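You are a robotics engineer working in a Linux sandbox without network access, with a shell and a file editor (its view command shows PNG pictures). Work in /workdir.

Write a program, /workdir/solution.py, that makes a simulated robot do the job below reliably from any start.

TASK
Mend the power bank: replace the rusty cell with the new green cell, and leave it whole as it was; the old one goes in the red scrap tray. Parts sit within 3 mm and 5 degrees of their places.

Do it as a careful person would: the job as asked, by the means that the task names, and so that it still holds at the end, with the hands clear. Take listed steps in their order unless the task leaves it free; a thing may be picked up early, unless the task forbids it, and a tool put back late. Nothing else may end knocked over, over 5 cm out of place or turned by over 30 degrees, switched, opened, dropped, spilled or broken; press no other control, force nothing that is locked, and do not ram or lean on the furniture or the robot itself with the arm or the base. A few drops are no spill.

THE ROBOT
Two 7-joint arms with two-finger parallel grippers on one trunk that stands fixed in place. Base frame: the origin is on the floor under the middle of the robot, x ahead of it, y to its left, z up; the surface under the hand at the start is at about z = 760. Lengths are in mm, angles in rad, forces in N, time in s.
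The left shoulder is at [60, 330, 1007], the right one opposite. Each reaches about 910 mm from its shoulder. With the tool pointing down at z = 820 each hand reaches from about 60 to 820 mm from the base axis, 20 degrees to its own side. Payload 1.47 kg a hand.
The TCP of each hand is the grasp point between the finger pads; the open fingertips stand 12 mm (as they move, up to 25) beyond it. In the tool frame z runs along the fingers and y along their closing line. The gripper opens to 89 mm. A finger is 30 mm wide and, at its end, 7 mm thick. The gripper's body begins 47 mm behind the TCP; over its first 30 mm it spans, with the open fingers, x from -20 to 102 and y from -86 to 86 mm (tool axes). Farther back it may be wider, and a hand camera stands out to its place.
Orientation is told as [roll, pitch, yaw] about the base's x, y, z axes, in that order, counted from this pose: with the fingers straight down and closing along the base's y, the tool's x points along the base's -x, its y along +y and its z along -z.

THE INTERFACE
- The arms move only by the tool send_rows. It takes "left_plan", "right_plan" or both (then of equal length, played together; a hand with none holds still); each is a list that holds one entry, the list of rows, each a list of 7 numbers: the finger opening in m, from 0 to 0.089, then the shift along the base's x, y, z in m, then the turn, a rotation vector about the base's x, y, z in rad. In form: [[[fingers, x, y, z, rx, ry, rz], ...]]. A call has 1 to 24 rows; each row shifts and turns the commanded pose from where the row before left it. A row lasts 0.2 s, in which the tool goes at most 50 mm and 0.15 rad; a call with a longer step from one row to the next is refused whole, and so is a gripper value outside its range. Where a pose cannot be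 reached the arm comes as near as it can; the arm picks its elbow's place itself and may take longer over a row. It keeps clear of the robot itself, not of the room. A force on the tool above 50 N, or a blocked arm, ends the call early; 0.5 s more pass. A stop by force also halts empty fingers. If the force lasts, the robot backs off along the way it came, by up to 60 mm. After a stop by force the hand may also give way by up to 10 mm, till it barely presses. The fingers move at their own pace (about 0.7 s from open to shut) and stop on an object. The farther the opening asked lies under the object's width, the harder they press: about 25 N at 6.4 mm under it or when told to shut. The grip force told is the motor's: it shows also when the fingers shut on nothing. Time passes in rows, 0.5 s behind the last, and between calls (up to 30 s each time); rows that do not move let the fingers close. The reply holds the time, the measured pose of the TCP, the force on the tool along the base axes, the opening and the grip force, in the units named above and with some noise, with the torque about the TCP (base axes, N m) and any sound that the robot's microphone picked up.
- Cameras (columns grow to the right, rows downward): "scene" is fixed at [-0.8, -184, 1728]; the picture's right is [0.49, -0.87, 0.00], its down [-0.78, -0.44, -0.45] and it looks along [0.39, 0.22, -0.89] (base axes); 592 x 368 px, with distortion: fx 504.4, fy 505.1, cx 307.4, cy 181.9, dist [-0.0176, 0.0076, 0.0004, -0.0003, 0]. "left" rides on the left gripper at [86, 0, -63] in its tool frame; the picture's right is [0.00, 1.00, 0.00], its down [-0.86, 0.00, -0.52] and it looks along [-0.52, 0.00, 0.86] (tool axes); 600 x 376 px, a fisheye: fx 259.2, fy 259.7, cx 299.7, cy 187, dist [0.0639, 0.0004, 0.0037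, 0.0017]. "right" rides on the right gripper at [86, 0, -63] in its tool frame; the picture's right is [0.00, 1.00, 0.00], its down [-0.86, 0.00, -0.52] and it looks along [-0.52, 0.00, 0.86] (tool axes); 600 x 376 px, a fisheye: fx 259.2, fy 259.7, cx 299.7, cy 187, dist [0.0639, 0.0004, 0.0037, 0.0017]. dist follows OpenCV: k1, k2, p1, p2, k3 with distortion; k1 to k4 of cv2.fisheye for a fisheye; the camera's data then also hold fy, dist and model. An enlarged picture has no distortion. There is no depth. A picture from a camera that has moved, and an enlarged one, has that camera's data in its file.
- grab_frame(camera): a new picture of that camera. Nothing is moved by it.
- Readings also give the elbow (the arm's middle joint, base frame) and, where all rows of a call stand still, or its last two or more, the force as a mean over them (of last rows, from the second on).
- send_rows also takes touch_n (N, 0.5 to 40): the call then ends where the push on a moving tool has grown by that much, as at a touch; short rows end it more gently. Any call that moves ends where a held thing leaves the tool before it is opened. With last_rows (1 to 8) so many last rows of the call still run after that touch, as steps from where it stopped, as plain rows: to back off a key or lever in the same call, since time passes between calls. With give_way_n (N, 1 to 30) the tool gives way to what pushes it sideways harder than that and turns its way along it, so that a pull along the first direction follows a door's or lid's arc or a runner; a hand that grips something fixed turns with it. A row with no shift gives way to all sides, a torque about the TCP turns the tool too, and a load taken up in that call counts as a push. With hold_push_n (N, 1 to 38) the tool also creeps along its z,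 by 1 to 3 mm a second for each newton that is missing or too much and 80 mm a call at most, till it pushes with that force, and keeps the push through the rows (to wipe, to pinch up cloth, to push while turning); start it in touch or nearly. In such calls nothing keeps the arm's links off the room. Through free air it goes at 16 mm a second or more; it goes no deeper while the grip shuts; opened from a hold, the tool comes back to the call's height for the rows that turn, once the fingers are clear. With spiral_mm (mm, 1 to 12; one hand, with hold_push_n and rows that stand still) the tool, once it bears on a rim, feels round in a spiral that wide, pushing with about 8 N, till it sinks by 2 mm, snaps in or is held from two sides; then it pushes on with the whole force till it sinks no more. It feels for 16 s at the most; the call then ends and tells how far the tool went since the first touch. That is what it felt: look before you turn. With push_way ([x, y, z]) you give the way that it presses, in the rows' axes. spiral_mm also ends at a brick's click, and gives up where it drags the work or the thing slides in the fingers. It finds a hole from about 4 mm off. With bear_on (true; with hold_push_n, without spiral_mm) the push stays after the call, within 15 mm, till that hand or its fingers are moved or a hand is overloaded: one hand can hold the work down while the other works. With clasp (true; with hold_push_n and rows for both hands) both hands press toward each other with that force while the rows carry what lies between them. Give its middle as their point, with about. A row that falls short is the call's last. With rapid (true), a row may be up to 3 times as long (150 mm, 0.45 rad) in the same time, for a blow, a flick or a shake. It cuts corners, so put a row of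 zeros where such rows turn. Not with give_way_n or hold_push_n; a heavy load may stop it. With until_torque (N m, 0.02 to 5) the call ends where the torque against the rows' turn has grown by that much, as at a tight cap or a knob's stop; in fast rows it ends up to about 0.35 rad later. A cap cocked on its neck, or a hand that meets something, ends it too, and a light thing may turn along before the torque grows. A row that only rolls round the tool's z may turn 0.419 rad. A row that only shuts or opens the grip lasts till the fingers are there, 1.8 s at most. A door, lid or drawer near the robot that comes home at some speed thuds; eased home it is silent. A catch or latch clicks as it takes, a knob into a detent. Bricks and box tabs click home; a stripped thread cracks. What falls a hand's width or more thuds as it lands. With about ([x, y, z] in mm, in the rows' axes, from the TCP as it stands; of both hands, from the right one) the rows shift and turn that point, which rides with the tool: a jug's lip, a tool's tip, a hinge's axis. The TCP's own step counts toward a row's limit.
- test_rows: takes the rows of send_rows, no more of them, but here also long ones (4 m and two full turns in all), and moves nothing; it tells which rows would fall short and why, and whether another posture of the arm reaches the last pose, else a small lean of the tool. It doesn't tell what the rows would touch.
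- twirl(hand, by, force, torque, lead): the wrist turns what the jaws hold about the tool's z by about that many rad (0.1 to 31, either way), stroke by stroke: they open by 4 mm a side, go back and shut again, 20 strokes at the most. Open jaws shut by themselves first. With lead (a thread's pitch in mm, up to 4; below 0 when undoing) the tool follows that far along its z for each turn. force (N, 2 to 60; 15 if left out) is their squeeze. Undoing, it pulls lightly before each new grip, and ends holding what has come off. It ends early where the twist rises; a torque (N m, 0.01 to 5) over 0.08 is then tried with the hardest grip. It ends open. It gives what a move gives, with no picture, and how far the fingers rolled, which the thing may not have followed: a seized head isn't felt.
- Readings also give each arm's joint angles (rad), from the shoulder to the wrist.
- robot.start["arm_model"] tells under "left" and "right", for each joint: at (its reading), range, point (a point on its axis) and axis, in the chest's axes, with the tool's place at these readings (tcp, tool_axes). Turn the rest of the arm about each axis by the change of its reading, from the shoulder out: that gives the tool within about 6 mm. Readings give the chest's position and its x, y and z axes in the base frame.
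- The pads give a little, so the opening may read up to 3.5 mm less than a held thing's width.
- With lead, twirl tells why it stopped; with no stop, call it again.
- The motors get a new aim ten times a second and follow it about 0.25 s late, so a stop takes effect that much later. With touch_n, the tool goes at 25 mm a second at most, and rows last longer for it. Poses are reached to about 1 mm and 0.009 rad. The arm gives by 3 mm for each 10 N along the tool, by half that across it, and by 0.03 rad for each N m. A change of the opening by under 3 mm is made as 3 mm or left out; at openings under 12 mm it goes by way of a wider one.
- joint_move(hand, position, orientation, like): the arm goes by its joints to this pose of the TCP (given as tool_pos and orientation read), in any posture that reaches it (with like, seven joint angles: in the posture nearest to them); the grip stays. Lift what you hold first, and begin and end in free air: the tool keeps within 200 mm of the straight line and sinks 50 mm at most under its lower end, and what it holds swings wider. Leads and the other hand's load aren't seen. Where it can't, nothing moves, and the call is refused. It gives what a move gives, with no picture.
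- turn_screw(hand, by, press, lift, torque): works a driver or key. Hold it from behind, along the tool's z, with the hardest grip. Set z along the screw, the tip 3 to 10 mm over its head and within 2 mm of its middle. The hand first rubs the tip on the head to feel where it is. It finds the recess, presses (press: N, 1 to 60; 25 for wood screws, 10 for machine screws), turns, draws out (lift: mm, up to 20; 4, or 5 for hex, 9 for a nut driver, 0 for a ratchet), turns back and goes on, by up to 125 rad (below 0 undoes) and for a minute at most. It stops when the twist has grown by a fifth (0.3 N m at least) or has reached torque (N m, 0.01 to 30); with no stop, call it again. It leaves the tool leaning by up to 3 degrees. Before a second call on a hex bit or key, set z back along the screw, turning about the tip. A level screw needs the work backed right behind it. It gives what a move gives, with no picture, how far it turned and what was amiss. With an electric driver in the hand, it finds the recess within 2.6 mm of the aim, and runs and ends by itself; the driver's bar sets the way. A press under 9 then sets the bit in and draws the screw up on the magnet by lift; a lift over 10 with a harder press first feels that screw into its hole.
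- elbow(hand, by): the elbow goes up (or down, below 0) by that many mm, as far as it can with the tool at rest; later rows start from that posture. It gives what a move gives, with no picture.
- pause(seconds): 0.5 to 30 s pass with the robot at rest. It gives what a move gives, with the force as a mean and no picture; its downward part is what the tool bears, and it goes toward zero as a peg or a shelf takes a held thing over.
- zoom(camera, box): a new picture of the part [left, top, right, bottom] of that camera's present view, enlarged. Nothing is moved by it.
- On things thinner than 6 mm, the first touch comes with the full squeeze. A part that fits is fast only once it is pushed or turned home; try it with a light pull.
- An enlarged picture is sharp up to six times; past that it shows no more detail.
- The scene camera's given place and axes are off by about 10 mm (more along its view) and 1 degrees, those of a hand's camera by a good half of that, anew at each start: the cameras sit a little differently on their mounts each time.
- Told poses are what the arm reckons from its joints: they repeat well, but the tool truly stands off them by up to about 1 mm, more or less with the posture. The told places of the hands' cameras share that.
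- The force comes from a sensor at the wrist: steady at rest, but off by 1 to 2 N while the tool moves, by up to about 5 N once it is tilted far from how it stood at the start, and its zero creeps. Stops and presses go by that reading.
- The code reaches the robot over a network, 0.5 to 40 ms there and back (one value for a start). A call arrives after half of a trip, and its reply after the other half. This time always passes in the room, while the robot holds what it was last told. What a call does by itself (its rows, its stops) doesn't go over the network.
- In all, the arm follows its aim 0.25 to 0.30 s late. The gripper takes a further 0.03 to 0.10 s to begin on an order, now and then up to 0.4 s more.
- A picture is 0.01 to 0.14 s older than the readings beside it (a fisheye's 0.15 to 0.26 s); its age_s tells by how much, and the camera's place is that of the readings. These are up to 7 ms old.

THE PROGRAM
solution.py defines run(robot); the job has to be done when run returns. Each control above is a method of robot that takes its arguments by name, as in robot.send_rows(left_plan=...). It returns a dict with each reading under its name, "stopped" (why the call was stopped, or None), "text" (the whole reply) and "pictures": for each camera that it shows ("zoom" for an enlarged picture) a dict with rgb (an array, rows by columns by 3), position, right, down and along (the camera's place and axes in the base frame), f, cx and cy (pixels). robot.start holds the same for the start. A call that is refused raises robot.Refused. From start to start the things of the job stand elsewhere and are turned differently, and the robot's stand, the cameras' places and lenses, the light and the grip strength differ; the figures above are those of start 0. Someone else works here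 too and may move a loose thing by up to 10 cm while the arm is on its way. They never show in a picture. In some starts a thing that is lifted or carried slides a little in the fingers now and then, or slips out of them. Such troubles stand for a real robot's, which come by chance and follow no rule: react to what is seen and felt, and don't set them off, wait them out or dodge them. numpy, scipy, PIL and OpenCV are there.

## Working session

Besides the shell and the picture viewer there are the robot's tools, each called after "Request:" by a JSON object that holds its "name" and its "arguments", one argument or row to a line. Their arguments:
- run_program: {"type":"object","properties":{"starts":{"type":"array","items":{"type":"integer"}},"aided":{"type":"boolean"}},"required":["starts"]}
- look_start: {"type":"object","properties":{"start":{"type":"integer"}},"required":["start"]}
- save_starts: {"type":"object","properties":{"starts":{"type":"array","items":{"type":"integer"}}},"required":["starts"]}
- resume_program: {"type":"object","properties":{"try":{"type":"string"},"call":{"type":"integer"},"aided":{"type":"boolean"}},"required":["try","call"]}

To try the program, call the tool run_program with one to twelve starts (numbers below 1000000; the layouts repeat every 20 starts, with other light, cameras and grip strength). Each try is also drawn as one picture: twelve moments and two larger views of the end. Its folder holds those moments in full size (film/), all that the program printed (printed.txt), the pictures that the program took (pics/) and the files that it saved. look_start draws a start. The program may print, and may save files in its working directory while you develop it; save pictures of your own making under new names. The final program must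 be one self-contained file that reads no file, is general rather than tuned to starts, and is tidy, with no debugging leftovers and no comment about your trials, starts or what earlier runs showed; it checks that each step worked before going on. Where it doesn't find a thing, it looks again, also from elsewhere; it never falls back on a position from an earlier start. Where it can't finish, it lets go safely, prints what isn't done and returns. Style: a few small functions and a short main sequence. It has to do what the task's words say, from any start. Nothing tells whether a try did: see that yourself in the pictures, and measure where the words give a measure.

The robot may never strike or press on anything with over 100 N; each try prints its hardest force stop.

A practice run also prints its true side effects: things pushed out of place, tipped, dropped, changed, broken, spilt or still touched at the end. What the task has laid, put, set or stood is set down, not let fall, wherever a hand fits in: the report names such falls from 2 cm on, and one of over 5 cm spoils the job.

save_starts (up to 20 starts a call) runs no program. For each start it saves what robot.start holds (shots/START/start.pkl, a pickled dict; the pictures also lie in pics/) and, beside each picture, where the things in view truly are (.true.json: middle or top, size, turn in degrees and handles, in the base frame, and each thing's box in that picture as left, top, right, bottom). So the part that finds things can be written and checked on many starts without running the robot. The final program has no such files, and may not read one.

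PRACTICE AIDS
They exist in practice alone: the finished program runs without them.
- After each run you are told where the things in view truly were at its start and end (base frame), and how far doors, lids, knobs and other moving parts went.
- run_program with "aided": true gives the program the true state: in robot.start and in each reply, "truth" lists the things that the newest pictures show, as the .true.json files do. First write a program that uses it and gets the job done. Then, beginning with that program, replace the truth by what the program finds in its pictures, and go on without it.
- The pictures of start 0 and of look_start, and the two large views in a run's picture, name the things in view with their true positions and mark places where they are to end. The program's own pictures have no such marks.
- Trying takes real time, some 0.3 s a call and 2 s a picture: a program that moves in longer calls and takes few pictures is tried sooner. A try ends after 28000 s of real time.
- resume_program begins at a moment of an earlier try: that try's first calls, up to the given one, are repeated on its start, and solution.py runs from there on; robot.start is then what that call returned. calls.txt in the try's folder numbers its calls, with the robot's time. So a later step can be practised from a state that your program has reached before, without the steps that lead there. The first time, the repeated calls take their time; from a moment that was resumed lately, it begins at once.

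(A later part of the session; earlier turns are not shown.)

Request:
{"name": "run_program", "arguments": {
  "starts": [2,4,14,15,18,19],
  "aided": true
}}

```text
start 2: the program ran to its end; ended at 326 s after 253 calls; force stops 0; side effects: bank cell a is still touched; picture: runs/021_start2/film.png
truly, at the start (base frame, mm): power bank case middle [462.0, -157.0, 773.0], turned -93.0 degrees; green cell middle [572.0, -263.0, 769.0], turned -76.0 degrees; power bank lid middle [462.0, -157.0, 780.0], turned -93.0 degrees; red scrap tray top [414.0, 172.0, 764.0], turned -78.0 degrees; cell rest middle [457.0, -8.0, 766.0], turned -98.0 degrees; red scrap tray middle [414.0, 172.0, 772.0], turned -78.0 degrees; leaflet middle [604.0, 190.0, 893.0], turned -90.0 degrees; suction cup middle [750.0, -160.0, 781.0], turned 90.0 degrees
truly, at the end (base frame, mm): power bank case middle [441.0, -382.0, 773.0], turned 90.0 degrees; green cell middle [456.0, -396.0, 810.0], turned 89.0 degrees; green cell middle [427.0, -398.0, 772.0], turned 90.0 degrees; cell clip middle [536.0, -563.0, 763.0], turned 90.0 degrees; cell clip middle [536.0, -503.0, 763.0], turned 90.0 degrees; power bank lid middle [441.0, -541.0, 770.0], turned 90.0 degrees; rusty cell middle [417.0, 159.0, 773.0], turned 103.0 degrees; red scrap tray top [414.0, 172.0, 764.0], turned -78.0 degrees; suction cup middle [750.0, -160.0, 781.0], turned 90.0 degrees; cell rest middle [457.0, -8.0, 766.0], turned -98.0 degrees
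truly, parts that move: screwdriver swivel cap turns from 0 (shut) to 360 (open) degrees: -0 at the start, -0 to -0 on the way, -0 at the end
fit_new_cell: the new cell has slid in the fingers
fit_new_cell: the new cell has slid in the fingers
fit_new_cell: the new cell has slid in the fingers
fit_new_cell: the new cell has slid in the fingers

start 4: the program ran to its end; ended at 270 s after 196 calls; force stops 0; side effects: none; picture: runs/021_start4/film.png
truly, at the start (base frame, mm): power bank case middle [513.0, -93.0, 773.0], turned -108.0 degrees; green cell middle [694.0, -102.0, 769.0], turned -147.0 degrees; power bank lid middle [513.0, -93.0, 780.0], turned -108.0 degrees; red scrap tray top [477.0, 269.0, 764.0], turned -93.0 degrees; cell rest middle [448.0, 118.0, 766.0], turned -105.0 degrees; red scrap tray middle [477.0, 269.0, 772.0], turned -93.0 degrees; leaflet middle [644.0, 233.0, 893.0], turned -89.0 degrees; suction cup middle [800.0, -110.0, 781.0], turned 90.0 degrees
truly, at the end (base frame, mm): power bank case middle [480.0, -219.0, 773.0], turned 90.0 degrees; green cell middle [576.0, -243.0, 769.0], turned 91.0 degrees; green cell middle [465.0, -234.0, 772.0], turned 90.0 degrees; cell clip middle [577.0, -399.0, 763.0], turned 90.0 degrees; cell clip middle [576.0, -338.0, 763.0], turned 90.0 degrees; power bank lid middle [482.0, -378.0, 770.0], turned 90.0 degrees; rusty cell middle [471.0, 253.0, 773.0], turned 85.0 degrees; red scrap tray top [477.0, 270.0, 764.0], turned -93.0 degrees; suction cup middle [800.0, -110.0, 781.0], turned 90.0 degrees; cell rest middle [448.0, 118.0, 766.0], turned -105.0 degrees; red scrap tray middle [477.0, 270.0, 772.0], turned -93.0 degrees
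truly, parts that move: screwdriver swivel cap turns from 0 (shut) to 360 (open) degrees: -0 at the start, -0 to -0 on the way, -0 at the end
fit_new_cell: the new cell has slid in the fingers
fit_new_cell: the new cell slipped out of the fingers
fit_new_cell: the new cell has slid in the fingers
fit_new_cell: the new cell slipped out of the fingers

start 14: the program ran to its end; ended at 300 s after 236 calls; force stops 0; side effects: bank cell a is still touched; picture: runs/021_start14/film.png
truly, at the start (base frame, mm): power bank case middle [423.0, -14.0, 773.0], turned -33.0 degrees; green cell middle [323.0, 194.0, 769.0], turned -42.0 degrees; power bank lid middle [423.0, -14.0, 780.0], turned -33.0 degrees; red scrap tray top [375.0, 313.0, 764.0], turned -100.0 degrees; leaflet middle [554.0, 290.0, 893.0], turned -90.0 degrees; cell rest middle [414.0, 112.0, 766.0], turned -87.0 degrees; red scrap tray middle [375.0, 313.0, 772.0], turned -100.0 degrees; warming plate middle [735.0, 200.0, 794.0], turned 90.0 degrees; suction cup middle [700.0, -60.0, 781.0], turned 90.0 degrees
truly, at the end (base frame, mm): power bank case middle [388.0, -161.0, 773.0], turned 90.0 degrees; green cell middle [402.0, -176.0, 809.0], turned 90.0 degrees; green cell middle [374.0, -177.0, 772.0], turned 90.0 degrees; cell clip middle [482.0, -340.0, 763.0], turned 90.0 degrees; cell clip middle [483.0, -280.0, 763.0], turned 90.0 degrees; power bank lid middle [388.0, -321.0, 770.0], turned 90.0 degrees; rusty cell middle [373.0, 295.0, 773.0], turned 79.0 degrees; red scrap tray top [375.0, 313.0, 764.0], turned -100.0 degrees; cell rest middle [414.0, 112.0, 766.0], turned -87.0 degrees; suction cup middle [700.0, -60.0, 781.0], turned 90.0 degrees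; red scrap tray middle [375.0, 313.0, 772.0], turned -100.0 degrees; leaflet middle [554.0, 290.0, 893.0], turned -90.0 degrees
truly, parts that move: screwdriver swivel cap turns from 0 (shut) to 360 (open) degrees: -0 at the start, -0 to -0 on the way, -0 at the end
fit_new_cell: the new cell has slid in the fingers
fit_new_cell: the new cell has slid in the fingers
fit_new_cell: the new cell slipped out of the fingers
fit_new_cell: the new cell has slid in the fingers

start 15: the program ran to its end; ended at 334 s after 260 calls; force stops 0; side effects: bank cell a is still touched; picture: runs/021_start15/film.png
truly, at the start (base frame, mm): power bank case middle [346.0, -157.0, 773.0], turned -65.0 degrees; green cell middle [499.0, -138.0, 769.0], turned 25.0 degrees; power bank lid middle [346.0, -157.0, 780.0], turned -65.0 degrees; red scrap tray top [326.0, 145.0, 764.0], turned -83.0 degrees; leaflet middle [504.0, 140.0, 893.0], turned -90.0 degrees; cell rest middle [361.0, -6.0, 766.0], turned -103.0 degrees; red scrap tray middle [326.0, 145.0, 772.0], turned -83.0 degrees; suction cup middle [650.0, -210.0, 781.0], turned 90.0 degrees; warming plate middle [685.0, 50.0, 794.0], turned 90.0 degrees
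truly, at the end (base frame, mm): power bank case middle [339.0, -311.0, 773.0], turned 90.0 degrees; green cell middle [354.0, -326.0, 809.0], turned 89.0 degrees; green cell middle [325.0, -326.0, 772.0], turned 90.0 degrees; cell clip middle [436.0, -432.0, 763.0], turned 90.0 degrees; power bank lid middle [339.0, -471.0, 770.0], turned 90.0 degrees; rusty cell middle [328.0, 133.0, 773.0], turned 97.0 degrees; red scrap tray top [326.0, 145.0, 764.0], turned -83.0 degrees; suction cup middle [650.0, -210.0, 781.0], turned 90.0 degrees; cell rest middle [361.0, -6.0, 766.0], turned -103.0 degrees
truly, parts that move: screwdriver swivel cap turns from 0 (shut) to 360 (open) degrees: -0 at the start, -0 to -0 on the way, -0 at the end
dismantle: the power bank slipped out of the fingers
fit_new_cell: the new cell has slid in the fingers
fit_new_cell: the new cell slipped out of the fingers
fit_new_cell: the new cell has slid in the fingers
fit_new_cell: the new cell has slid in the fingers

start 18: the program ran to its end; ended at 372 s after 282 calls; force stops 0; side effects: bank cell a is still touched; picture: runs/021_start18/film.png
truly, at the start (base frame, mm): power bank case middle [599.0, -92.0, 773.0], turned -89.0 degrees; green cell middle [497.0, 122.0, 769.0], turned 143.0 degrees; power bank lid middle [599.0, -92.0, 780.0], turned -89.0 degrees; red scrap tray top [487.0, 275.0, 764.0], turned -101.0 degrees; cell rest middle [481.0, 40.0, 766.0], turned -112.0 degrees; leaflet middle [654.0, 240.0, 893.0], turned -90.0 degrees; red scrap tray middle [487.0, 275.0, 772.0], turned -101.0 degrees; suction cup middle [800.0, -110.0, 781.0], turned 90.0 degrees
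truly, at the end (base frame, mm): power bank case middle [492.0, -209.0, 773.0], turned -90.0 degrees; green cell middle [478.0, -195.0, 810.0], turned -90.0 degrees; green cell middle [507.0, -195.0, 772.0], turned -90.0 degrees; cell clip middle [657.0, -330.0, 763.0], turned -90.0 degrees; power bank lid middle [565.0, -370.0, 770.0], turned -90.0 degrees; rusty cell middle [488.0, 253.0, 773.0], turned -101.0 degrees; red scrap tray top [487.0, 275.0, 764.0], turned -101.0 degrees; cell rest middle [481.0, 40.0, 766.0], turned -112.0 degrees; suction cup middle [800.0, -110.0, 781.0], turned 90.0 degrees; red scrap tray middle [487.0, 275.0, 772.0], turned -101.0 degrees
truly, parts that move: screwdriver swivel cap turns from 0 (shut) to 360 (open) degrees: -0 at the start, -0 to -0 on the way, -0 at the end
fit_new_cell: the new cell has slid in the fingers
fit_new_cell: the new cell has slid in the fingers
fit_new_cell: the new cell has slid in the fingers
fit_new_cell: the new cell has slid in the fingers

start 19: the program ran to its end; ended at 276 s after 206 calls; force stops 0; side effects: bank scrap is still touched; picture: runs/021_start19/film.png
truly, at the start (base frame, mm): power bank case middle [581.0, -99.0, 773.0], turned -75.0 degrees; green cell middle [452.0, 140.0, 769.0], turned -14.0 degrees; power bank lid middle [581.0, -99.0, 780.0], turned -75.0 degrees; red scrap tray top [463.0, 226.0, 764.0], turned -82.0 degrees; cell rest middle [465.0, 48.0, 766.0], turned -106.0 degrees; red scrap tray middle [463.0, 226.0, 772.0], turned -82.0 degrees; leaflet middle [638.0, 290.0, 893.0], turned -91.0 degrees
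truly, at the end (base frame, mm): power bank case middle [476.0, -158.0, 773.0], turned 90.0 degrees; green cell middle [452.0, 140.0, 769.0], turned -14.0 degrees; green cell middle [462.0, -173.0, 772.0], turned 90.0 degrees; cell clip middle [571.0, -340.0, 763.0], turned 90.0 degrees; cell clip middle [572.0, -279.0, 763.0], turned 90.0 degrees; power bank lid middle [477.0, -318.0, 770.0], turned 90.0 degrees; rusty cell middle [465.0, 212.0, 773.0], turned 97.0 degrees; red scrap tray top [464.0, 226.0, 764.0], turned -82.0 degrees; red scrap tray middle [464.0, 226.0, 772.0], turned -82.0 degrees; cell rest middle [465.0, 48.0, 766.0], turned -106.0 degrees; leaflet middle [638.0, 290.0, 893.0], turned -91.0 degrees; suction cup middle [800.0, -60.0, 781.0], turned 90.0 degrees
truly, parts that move: screwdriver swivel cap turns from 0 (shut) to 360 (open) degrees: -0 at the start, -0 to -0 on the way, -0 at the end
scrap_old_cell: the rusty cell slipped out of the fingers
fit_new_cell: something is in the way round the new cell
fit_new_cell: something is in the way round the new cell
fit_new_cell: something is in the way round the new cell
fit_new_cell: something is in the way round the new cell
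```

```bash
cd /workdir; for s in 2 4 14 15; do echo == $s; grep -E "inhand|check_hold|measure \[new cell|RAISED the|grip \[new|reply" runs/021_start$s/log.txt | grep -v -E "^#[0-9]+ (dismantle|fit_new|bring|scrap)" | sed -n '1,$p' | cut -c1-190 | tail -16; done
```

```text
== 2
#194 inhand new cell [ -0.6   0.4 -22.7] yaw 0 tilt 49 hold (-0.1 0.0 31.7 y-0.0 p-0.0)
#197 inhand new cell [ -0.4   0.4 -23.2] yaw 0 tilt 49 hold (-0.1 0.0 31.7 y-0.0 p-0.0)
#197 measure [new cell (456.4 -397.5 799.5 y89.3 p-0.3)] 3 -> (456.4 -399.1 801.7 y89.3 p0.7) 0.76 0.52
#197 check_hold [[0 2 4] 2] RAISED the new cell has slid in the fingers
#210 measure [new cell (536.3 -411.2 760.0 y89.8 p-0.0)] 3 -> (534.5 -409.6 760.0 y90.6 p-0.0) 0.88 0.86
#218 grip [new cell (534.5 -409.6 760.0 y90.6 p-0.0)] -> None r(534.4 -409.7 791.3 y90.2 p0.3) F[-0.1 -0.1  0.8] op17.9/16.4
#222 inhand new cell [ -0.4   0.4 -22.3] yaw 0 tilt 59 hold (-0.1 0.0 31.3 y-0.0 p-0.0)
#225 inhand new cell [ -0.5   0.3 -21.6] yaw 0 tilt 59 hold (-0.1 0.0 31.3 y-0.0 p-0.0)
#225 measure [new cell (456.3 -396.4 800.3 y89.2 p-0.1)] 3 -> (456.3 -397.5 802.4 y89.2 p0.6) 0.76 0.54
#225 check_hold [[0 2 4] 2] RAISED the new cell has slid in the fingers
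#238 measure [new cell (535.8 -411.7 760.0 y89.9 p-0.0)] 3 -> (536.8 -410.6 760.0 y90.1 p-0.0) 0.86 0.86
#246 grip [new cell (536.8 -410.6 760.0 y90.1 p-0.0)] -> None r(536.0 -410.2 790.8 y89.8 p0.3) F[-0.3 -0.1 -0.3] op17.9/17.0
#250 inhand new cell [ -0.2   0.3 -21.4] yaw 0 tilt 53 hold (0.4 0.0 30.8 y-0.0 p-0.0)
#253 inhand new cell [  0.    0.6 -21.6] yaw 0 tilt 53 hold (0.4 0.0 30.8 y-0.0 p-0.0)
#253 measure [new cell (456.6 -396.4 800.8 y89.3 p-0.2)] 3 -> (456.6 -397.5 802.7 y89.3 p0.3) 0.78 0.71
#253 check_hold [[0 2 4] 2] RAISED the new cell has slid in the fingers
== 4
#164 measure [new cell (495.6 -234.9 800.4 y89.9 p-0.0)] 3 -> (495.6 -240.5 803.5 y-90.1 p1.7) 0.53 0.78
#164 check_hold [[0 2 4] 2] RAISED the new cell has slid in the fingers
#170 reply 244.3 ['stopped in row 2 (right hand): the held thing left the tool; the commanded pose is now the measured one'] [646.4, -256.4, 800.0]
#170 travel [(647.0 -256.0 800.0 y90.0 p-1.7)] RAISED the new cell slipped out of the fingers
#170 lower [(647.0 -250.0 760.0 y90.0 p-0.0)] RAISED the new cell slipped out of the fingers
#170 recover [] RAISED the new cell slipped out of the fingers
#179 measure [new cell (646.6 -250.3 760.0 y89.9 p-0.0)] 3 -> (646.6 -247.2 760.0 y89.8 p-0.0) 0.88 0.60
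#187 grip [new cell (646.6 -247.2 760.0 y89.8 p-0.0)] -> None r(646.4 -247.4 792.0 y89.9 p0.2) F[ 0.  -0.1  0. ] op18.0/27.4
#191 inhand new cell [  0.5   0.2 -23.4] yaw 0 tilt 9 hold (-0.2 0.0 32.0 y-0.0 p-0.0)
#194 inhand new cell [  0.4   0.1 -23.5] yaw 0 tilt 9 hold (-0.2 0.0 32.0 y-0.0 p-0.0)
#194 measure [new cell (495.0 -234.2 799.5 y89.3 p-0.2)] 3 -> (495.0 -239.0 800.2 y89.3 p9.1) 0.78 0.78
#194 check_hold [[0 2 4] 2] RAISED the new cell has slid in the fingers
#196 reply 269.9 ['stopped in row 2 (right hand): the held thing left the tool; the commanded pose is now the measured one'] [576.8, -251.3, 803.2]
#196 travel [(577.0 -250.5 803.6 y90.0 p-9.3)] RAISED the new cell slipped out of the fingers
#196 lower [(577.0 -250.0 760.0 y90.0 p-0.0)] RAISED the new cell slipped out of the fingers
#196 recover [] RAISED the new cell slipped out of the fingers
== 14
#176 measure [new cell (483.3 -189.4 760.0 y90.2 p-0.0)] 3 -> (482.9 -189.5 760.0 y91.4 p-0.0) 0.85 0.86
#182 grip [new cell (482.9 -189.5 760.0 y91.4 p-0.0)] -> None r(482.7 -189.5 792.0 y91.8 p0.2) F[-0.3 -0.1  0.2] op18.0/18.9
#186 inhand new cell [ -0.    0.4 -23.1] yaw 0 tilt 8 hold (-0.0 0.0 32.0 y-0.0 p-0.0)
#189 inhand new cell [ -0.9   0.4 -22.8] yaw 0 tilt 8 hold (-0.0 0.0 32.0 y-0.0 p-0.0)
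#189 measure [new cell (402.3 -175.1 799.8 y89.8 p0.1)] 3 -> (402.3 -176.8 798.5 y89.8 p7.8) 0.72 0.82
#189 check_hold [[0 2 4] 2] RAISED the new cell has slid in the fingers
#202 measure [new cell (482.7 -190.1 760.0 y90.2 p-0.0)] 3 -> (482.3 -190.8 760.0 y90.9 p-0.0) 0.86 0.86
#210 grip [new cell (482.3 -190.8 760.0 y90.9 p-0.0)] -> None r(481.5 -190.4 791.6 y91.0 p0.2) F[-0.3 -0.2  0.3] op18.0/19.5
#212 reply 280.1 ['stopped in row 1 (right hand): the held thing left the tool; the commanded pose is now the measured one'] [482.0, -174.8, 831.8]
#212 travel [(481.8 -175.6 831.6 y89.8 p-0.0)] RAISED the new cell slipped out of the fingers
#221 measure [new cell (482.0 -175.0 760.0 y89.7 p-0.0)] 3 -> (482.9 -174.1 760.0 y91.4 p-0.0) 0.86 0.88
#229 grip [new cell (482.9 -174.1 760.0 y91.4 p-0.0)] -> None r(482.8 -174.7 791.3 y91.7 p-0.4) F[0.  0.1 0.3] op18.0/18.7
#233 inhand new cell [  0.3  -0.4 -22.2] yaw 0 tilt 13 hold (-0.6 0.0 31.3 y-0.0 p-0.0)
#236 inhand new cell [  0.3  -0.2 -22.4] yaw 0 tilt 13 hold (-0.6 0.0 31.3 y-0.0 p-0.0)
#236 measure [new cell (401.9 -175.8 800.1 y90.1 p0.1)] 3 -> (401.9 -177.7 798.8 y90.1 p8.3) 0.74 0.82
#236 check_hold [[0 2 4] 2] RAISED the new cell has slid in the fingers
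== 15
#207 measure [new cell (434.6 -341.3 760.0 y90.0 p-0.0)] 3 -> (434.3 -342.4 760.0 y89.9 p-0.0) 0.88 0.89
#213 grip [new cell (434.3 -342.4 760.0 y89.9 p-0.0)] -> None r(433.5 -342.3 791.8 y-90.3 p-0.1) F[0.  0.3 0. ] op18.0/19.0
#214 reply 291.9 ['stopped in row 3 (right hand): the held thing left the tool; the commanded pose is now the measured one'] [434.2, -342.3, 832.2]
#214 travel [(433.6 -325.9 831.8 y-91.1 p-0.0)] RAISED the new cell slipped out of the fingers
#223 measure [new cell (434.1 -342.5 760.0 y89.9 p-0.0)] 3 -> (436.7 -346.2 760.0 y89.8 p-0.0) 0.88 0.87
#228 grip [new cell (436.7 -346.2 760.0 y89.8 p-0.0)] -> None r(437.5 -346.5 792.5 y-90.3 p-0.1) F[-0.2  0.3  0.2] op18.0/19.0
#232 inhand new cell [ -0.6   0.3 -23.4] yaw 0 tilt 81 hold (-0.3 0.0 32.5 y180.0 p-0.0)
#235 inhand new cell [ -1.2   0.  -23.7] yaw 0 tilt 81 hold (-0.3 0.0 32.5 y180.0 p-0.0)
#235 measure [new cell (353.9 -325.9 800.2 y89.3 p0.1)] 3 -> (354.0 -324.0 803.0 y89.3 p-1.7) 0.83 0.83
#235 check_hold [[0 2 4] 2] RAISED the new cell has slid in the fingers
#248 measure [new cell (434.2 -342.0 760.0 y90.3 p-0.0)] 3 -> (434.2 -343.5 760.0 y89.6 p-0.0) 0.88 0.88
#253 grip [new cell (434.2 -343.5 760.0 y89.6 p-0.0)] -> None r(434.1 -343.5 791.5 y-90.5 p0.1) F[0.1 0.2 0.6] op18.0/22.8
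#257 inhand new cell [ -0.3  -0.5 -22.4] yaw 0 tilt 81 hold (-0.0 0.0 31.5 y180.0 p-0.0)
#260 inhand new cell [  0.2   0.1 -22.9] yaw 0 tilt 81 hold (-0.0 0.0 31.5 y180.0 p-0.0)
#260 measure [new cell (353.9 -325.7 800.4 y89.0 p-0.1)] 3 -> (353.9 -324.1 803.2 y89.0 p-1.6) 0.81 0.80
#260 check_hold [[0 2 4] 2] RAISED the new cell has slid in the fingers
```

```bash
cd /workdir && for s in 4 15 19; do echo == $s; grep -E "left the tool|grip \[" runs/021_start$s/log.txt | cut -c1-200 | sed 's/; the commanded pose is now the measured one//'; done; sed -n '156,172p' runs/021_start4/calls.txt | cut -c1-200; grep -E "^#(16[0-9]|17[0-9]) truth" runs/021_start4/log.txt | cut -c1-250
```

```text
== 4
#47 grip [power bank (513.9 -93.7 760.0 y71.7 p-0.0)] -> None r(513.0 -93.5 795.6 y-108.6 p0.1) F[ 0.3  0.1 -0.4] op58.0/28.1
#56 grip [case (482.2 -219.6 802.7 y90.1 p-26.2)] -> None l(481.6 -202.1 803.8 y90.1 p63.6) F[-1.6  0.5  0.3] op58.0/28.2
#72 grip [end clip (482.4 -262.1 806.2 y90.0 p-26.4)] -> None r(482.6 -271.1 825.7 y90.1 p-26.2) F[-0.2  0.4  0.3] op48.7/28.2
#88 grip [middle clip (482.4 -224.6 824.7 y90.0 p-26.4)] -> None r(482.6 -234.0 844.7 y89.9 p-26.1) F[0.1 0.1 0.4] op48.7/27.8
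#104 grip [case (482.4 -220.9 801.0 y89.6 p-29.5)] -> None r(481.8 -258.3 807.3 y89.7 p-29.5) F[ 0.4 -0.1  0.7] op58.0/27.3
#124 grip [rusty cell (495.7 -234.6 763.7 y-90.4 p-0.0)] -> None r(495.4 -234.5 796.2 y-90.2 p-0.2) F[ 0.1 -0.4 -0.1] op18.0/23.7
#157 grip [new cell (701.0 -99.0 760.0 y30.8 p-0.0)] -> None r(700.5 -99.0 791.3 y-149.3 p0.2) F[-0.3 -0.3  0. ] op18.0/27.5
#170 reply 244.3 ['stopped in row 2 (right hand): the held thing left the tool'] [646.4, -256.4, 800.0]
#187 grip [new cell (646.6 -247.2 760.0 y89.8 p-0.0)] -> None r(646.4 -247.4 792.0 y89.9 p0.2) F[ 0.  -0.1  0. ] op18.0/27.4
#196 reply 269.9 ['stopped in row 2 (right hand): the held thing left the tool'] [576.8, -251.3, 803.2]
== 15
#48 grip [power bank (346.4 -157.8 760.0 y114.6 p-0.0)] -> None r(346.3 -158.2 794.5 y-65.3 p-0.2) F[-0.3  0.6 -0.1] op58.0/28.1
#50 reply 71.8 ['stopped in row 10 (right hand): the held thing left the tool'] [344.8, -214.9, 834.3]
#68 grip [power bank (343.8 -204.0 760.0 y-116.4 p-0.0)] -> None r(343.6 -204.7 794.7 y-116.3 p0.1) F[0.1 0.2 0.2] op58.0/27.8
#78 grip [case (339.3 -311.5 802.3 y89.9 p-25.8)] -> None l(339.6 -293.7 802.1 y89.6 p64.4) F[-0.6  1.7  0.5] op58.0/27.3
#97 grip [end clip (339.1 -354.2 805.9 y89.7 p-25.9)] -> None r(339.1 -364.8 825.7 y89.8 p-25.7) F[0.2 0.2 0.1] op49.0/27.6
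#115 grip [middle clip (339.3 -316.6 824.3 y89.7 p-25.9)] -> None r(339.4 -325.7 843.9 y89.7 p-26.3) F[0.4 0.6 0. ] op49.0/27.4
#131 grip [case (339.3 -314.0 803.3 y89.9 p-24.9)] -> None r(339.1 -351.1 812.3 y89.9 p-24.6) F[ 0.4 -0.7  0. ] op58.0/27.6
#152 grip [rusty cell (353.9 -325.6 764.9 y-89.7 p-0.0)] -> None r(354.3 -325.0 796.9 y-89.6 p-0.1) F[0.2 0.2 0. ] op17.6/16.5
#185 grip [new cell (498.9 -138.9 760.0 y24.9 p-0.0)] -> None r(498.7 -139.3 792.3 y-154.9 p0.0) F[ 0.3  0.4 -0.5] op18.0/19.2
#213 grip [new cell (434.3 -342.4 760.0 y89.9 p-0.0)] -> None r(433.5 -342.3 791.8 y-90.3 p-0.1) F[0.  0.3 0. ] op18.0/19.0
#214 reply 291.9 ['stopped in row 3 (right hand): the held thing left the tool'] [434.2, -342.3, 832.2]
#228 grip [new cell (436.7 -346.2 760.0 y89.8 p-0.0)] -> None r(437.5 -346.5 792.5 y-90.3 p-0.1) F[-0.2  0.3  0.2] op18.0/19.0
#253 grip [new cell (434.2 -343.5 760.0 y89.6 p-0.0)] -> None r(434.1 -343.5 791.5 y-90.5 p0.1) F[0.1 0.2 0.6] op18.0/22.8
== 19
#45 grip [power bank (580.6 -98.5 760.0 y105.2 p-0.0)] -> None r(580.3 -98.8 795.5 y-74.8 p0.0) F[-0.1  0.2  0.1] op58.0/27.8
#55 grip [case (476.8 -159.7 803.0 y90.3 p-26.0)] -> None l(476.8 -142.9 802.8 y90.3 p64.0) F[ 0.7 -0.1  1.1] op58.3/26.9
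#74 grip [end clip (476.9 -201.1 805.8 y90.2 p-26.2)] -> None r(476.9 -211.4 825.4 y90.2 p-26.5) F[-0.1 -0.4  0. ] op48.7/28.1
#92 grip [middle clip (476.6 -163.6 824.8 y90.3 p-26.2)] -> None r(477.2 -172.9 844.3 y90.5 p-26.7) F[-0.2  0.   0. ] op48.7/27.5
#107 grip [case (476.5 -161.6 803.7 y90.1 p-24.3)] -> None r(476.9 -198.4 812.2 y90.2 p-24.1) F[-0.1 -0.1 -0.1] op58.0/27.4
#130 grip [rusty cell (490.1 -172.6 764.2 y-90.4 p-0.0)] -> None r(490.7 -172.8 798.0 y-90.4 p0.2) F[ 0.  -0.1  0.2] op16.4/16.9
156 223.9 s send_rows
157 225.4 s send_rows
158 226.6 s send_rows
159 229.2 s send_rows
160 230.2 s send_rows
161 230.2 s zoom
162 231.8 s send_rows
163 232.7 s send_rows
164 232.7 s zoom
165 238.2 s send_rows
166 239.1 s send_rows
167 240.6 s send_rows
168 241.5 s send_rows
169 242.9 s send_rows
170 244.3 s send_rows
171 245.2 s send_rows
172 246.0 s send_rows
#161 truth case [480 -219 773] 90/0; green [576 -242 809] -90/2; green [465 -234 772] 90/9; lid [482 -378 770] 90/0
#164 truth case [480 -219 773] 90/0; green [495 -242 809] -90/2; green [465 -234 772] 90/9; clip [577 -399 763] 90/0; clip [576 -338 763] 90/0; lid [482 -378 770] 90/0
#175 truth case [480 -219 773] 90/0; green [646 -247 769] 89/9; green [465 -234 772] 90/9; lid [482 -378 770] 90/0
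#179 truth case [480 -219 773] 90/0; green [646 -247 769] 89/9; lid [482 -378 770] 90/0
```

```bash
cd /workdir && sed -n '/scrap_old_cell \[\] -> /,$p' runs/021_start19/log.txt | grep -v truth | cut -c1-200 | head -20; echo; grep -E "lower|grip \[" runs/021_start18/log.txt | cut -c1-150 | head -14
```

```text
#151 scrap_old_cell [] -> None 
#153 travel [(475.6 -182.5 837.0 y-90.7 p-0.0)] -> None clear 152 j7 -1.225 elbow 1293.0
#155 measure [case (475.9 -157.5 762.0 y89.3 p-0.0)] 4 -> (476.1 -157.7 762.4 y89.4 p-0.0) 0.91 0.91
#155 contents new cell 0.68 -0.63
#155 contents None -0.56 -0.68
#157 travel [(451.8 140.5 833.7 y-13.1 p-0.0)] -> None clear 84 j7 -1.913 elbow 1212.0
#159 measure [new cell (451.8 140.5 760.0 y-13.1 p-0.0)] 3 -> (451.6 140.2 760.0 y-13.2 p-0.0) 0.73 0.73
#164 feel [(451.6 140.2 791.7 y-13.2 p-0.0) 3] -> 16.1 r(451.9 140.9 807.8 y-13.1 p0.0) F[-0.6  0.7  0.8] op33.5/0.5
#164 seize [new cell (451.6 140.2 760.0 y-13.2 p-0.0) (0.0 0.0 31.7 y-0.0 p-0.0)] RAISED something is in the way round the new cell
#164 take [new cell (490.4 -172.9 765.0 y89.4 p-0.0)] RAISED something is in the way round the new cell
#164 bring [new cell (476.1 -157.7 762.4 y89.4 p-0.0) (490.4 -172.9 765.0 y89.4 p-0.0)] RAISED something is in the way round the new cell
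#164 fit_new_cell [] RAISED something is in the way round the new cell
#165 recover [] -> None 
#166 travel [(475.8 -182.7 837.4 y-90.6 p-0.0)] -> None clear 151 j7 -1.211 elbow 1292.9
#168 measure [case (476.1 -157.7 762.4 y89.4 p-0.0)] 4 -> (476.0 -157.5 761.9 y89.4 p-0.0) 0.91 0.91
#168 contents new cell 0.69 -0.65
#168 contents None -0.56 -0.69
#170 travel [(451.6 140.2 833.7 y-13.2 p-0.0)] -> None clear 84 j7 -1.904 elbow 1213.0
#172 measure [new cell (451.6 140.2 760.0 y-13.2 p-0.0)] 3 -> (451.8 140.0 760.0 y-13.3 p-0.0) 0.75 0.77
#176 feel [(451.8 140.0 791.7 y-13.3 p-0.0) 3] -> 16.2 r(451.6 139.8 807.9 y-13.1 p-0.1) F[-0.2 -0.2  0.4] op33.5/0.0

#46 grip [power bank (599.3 -92.0 760.0 y91.0 p-0.0)] -> None r(599.1 -91.7 795.5 y91.2 p-0.0) F[ 0.8  0.2 -0.1] op58.0/22.8
#55 grip [case (493.7 -209.5 802.8 y89.5 p-26.1)] -> None l(492.8 -192.1 802.6 y89.6 p63.6) F[-0.4  0.4  0.8] op58.0/22.5
#60 lower [(492.5 -369.5 760.0 y90.0 p-0.0)] -> 11.1 
#64 lower [(562.5 -369.5 760.0 y90.0 p-0.0)] -> 1.2 
#76 grip [end clip (493.8 -185.7 838.1 y88.8 p-26.1)] -> None r(493.4 -194.9 857.5 y88.7 p-25.8) F[ 0.2 -0.7  0.7] op48.8/23.0
#80 lower [(587.5 -389.5 760.0 y90.0 p-0.0)] -> 22.4 
#84 lower [(657.5 -389.5 760.0 y90.0 p-0.0)] -> 2.0 
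#96 grip [middle clip (493.0 -223.7 819.9 y89.0 p-26.0)] -> None r(493.1 -234.7 840.8 y89.0 p-26.0) F[-0.6 -1.3  0.6] op48.8/22.9
#100 lower [(587.5 -329.5 760.0 y90.0 p-0.0)] -> 20.4 
#104 lower [(657.5 -329.5 760.0 y90.0 p-0.0)] -> -0.6 
#116 grip [case (493.2 -210.1 803.9 y89.2 p-25.0)] -> None r(492.6 -246.5 812.7 y89.0 p-24.9) F[-0.2 -1.   1. ] op58.0/23.2
#122 lower [(492.5 -209.5 760.0 y90.0 p-0.0)] -> 3.7 
#136 grip [rusty cell (477.9 -193.8 764.3 y-90.2 p-0.0)] -> None r(477.4 -194.4 797.1 y-89.9 p-0.1) F[0.2 0.4 0.1] op17.6/19.6
#144 lower [(484.0 261.0 756.5 y-102.3 p17.0) 764.0] -> 0.9 
```

```bash
cd /workdir && grep -E "measure \[new cell" runs/021_start4/log.txt | cut -c1-160 | head -8;  grep -E "^#15[0-9] truth" runs/021_start4/log.txt | cut -c1-200; python3 dev/ov.py runs/021_start4 $(grep -E "measure \[new cell" runs/021_start4/log.txt | cut -d' ' -f1 | tr -d '#' | uniq | head -3) && cp pics/m.png pics/m1.png && python3 dev/ov.py runs/021_start19 159 && python3 -c "
import cv2,numpy as np
a=cv2.imread('pics/m1.png');b=cv2.imread('pics/m.png')
cv2.imwrite('pics/m.png',cv2.resize(np.hstack([a,b]),None,fx=.8,fy=.8))"
```

```text
#35 measure [new cell (700.5 -99.0 760.0 y31.0 p-0.0)] 3 -> (701.2 -101.0 760.0 y30.7 p-0.0) 0.44 0.45
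#35 measure [new cell (599.6 434.7 760.0 y70.0 p-0.0)] 3 -> (595.4 425.1 760.0 y-109.3 p-0.0) 0.26 0.42
#149 measure [new cell (701.2 -101.0 760.0 y30.7 p-0.0)] 3 -> (701.0 -99.0 760.0 y30.8 p-0.0) 0.44 0.44
#164 measure [new cell (495.6 -234.9 800.4 y89.9 p-0.0)] 3 -> (495.6 -240.5 803.5 y-90.1 p1.7) 0.53 0.78
#179 measure [new cell (646.6 -250.3 760.0 y89.9 p-0.0)] 3 -> (646.6 -247.2 760.0 y89.8 p-0.0) 0.88 0.60
#194 measure [new cell (495.0 -234.2 799.5 y89.3 p-0.2)] 3 -> (495.0 -239.0 800.2 y89.3 p9.1) 0.78 0.78
```

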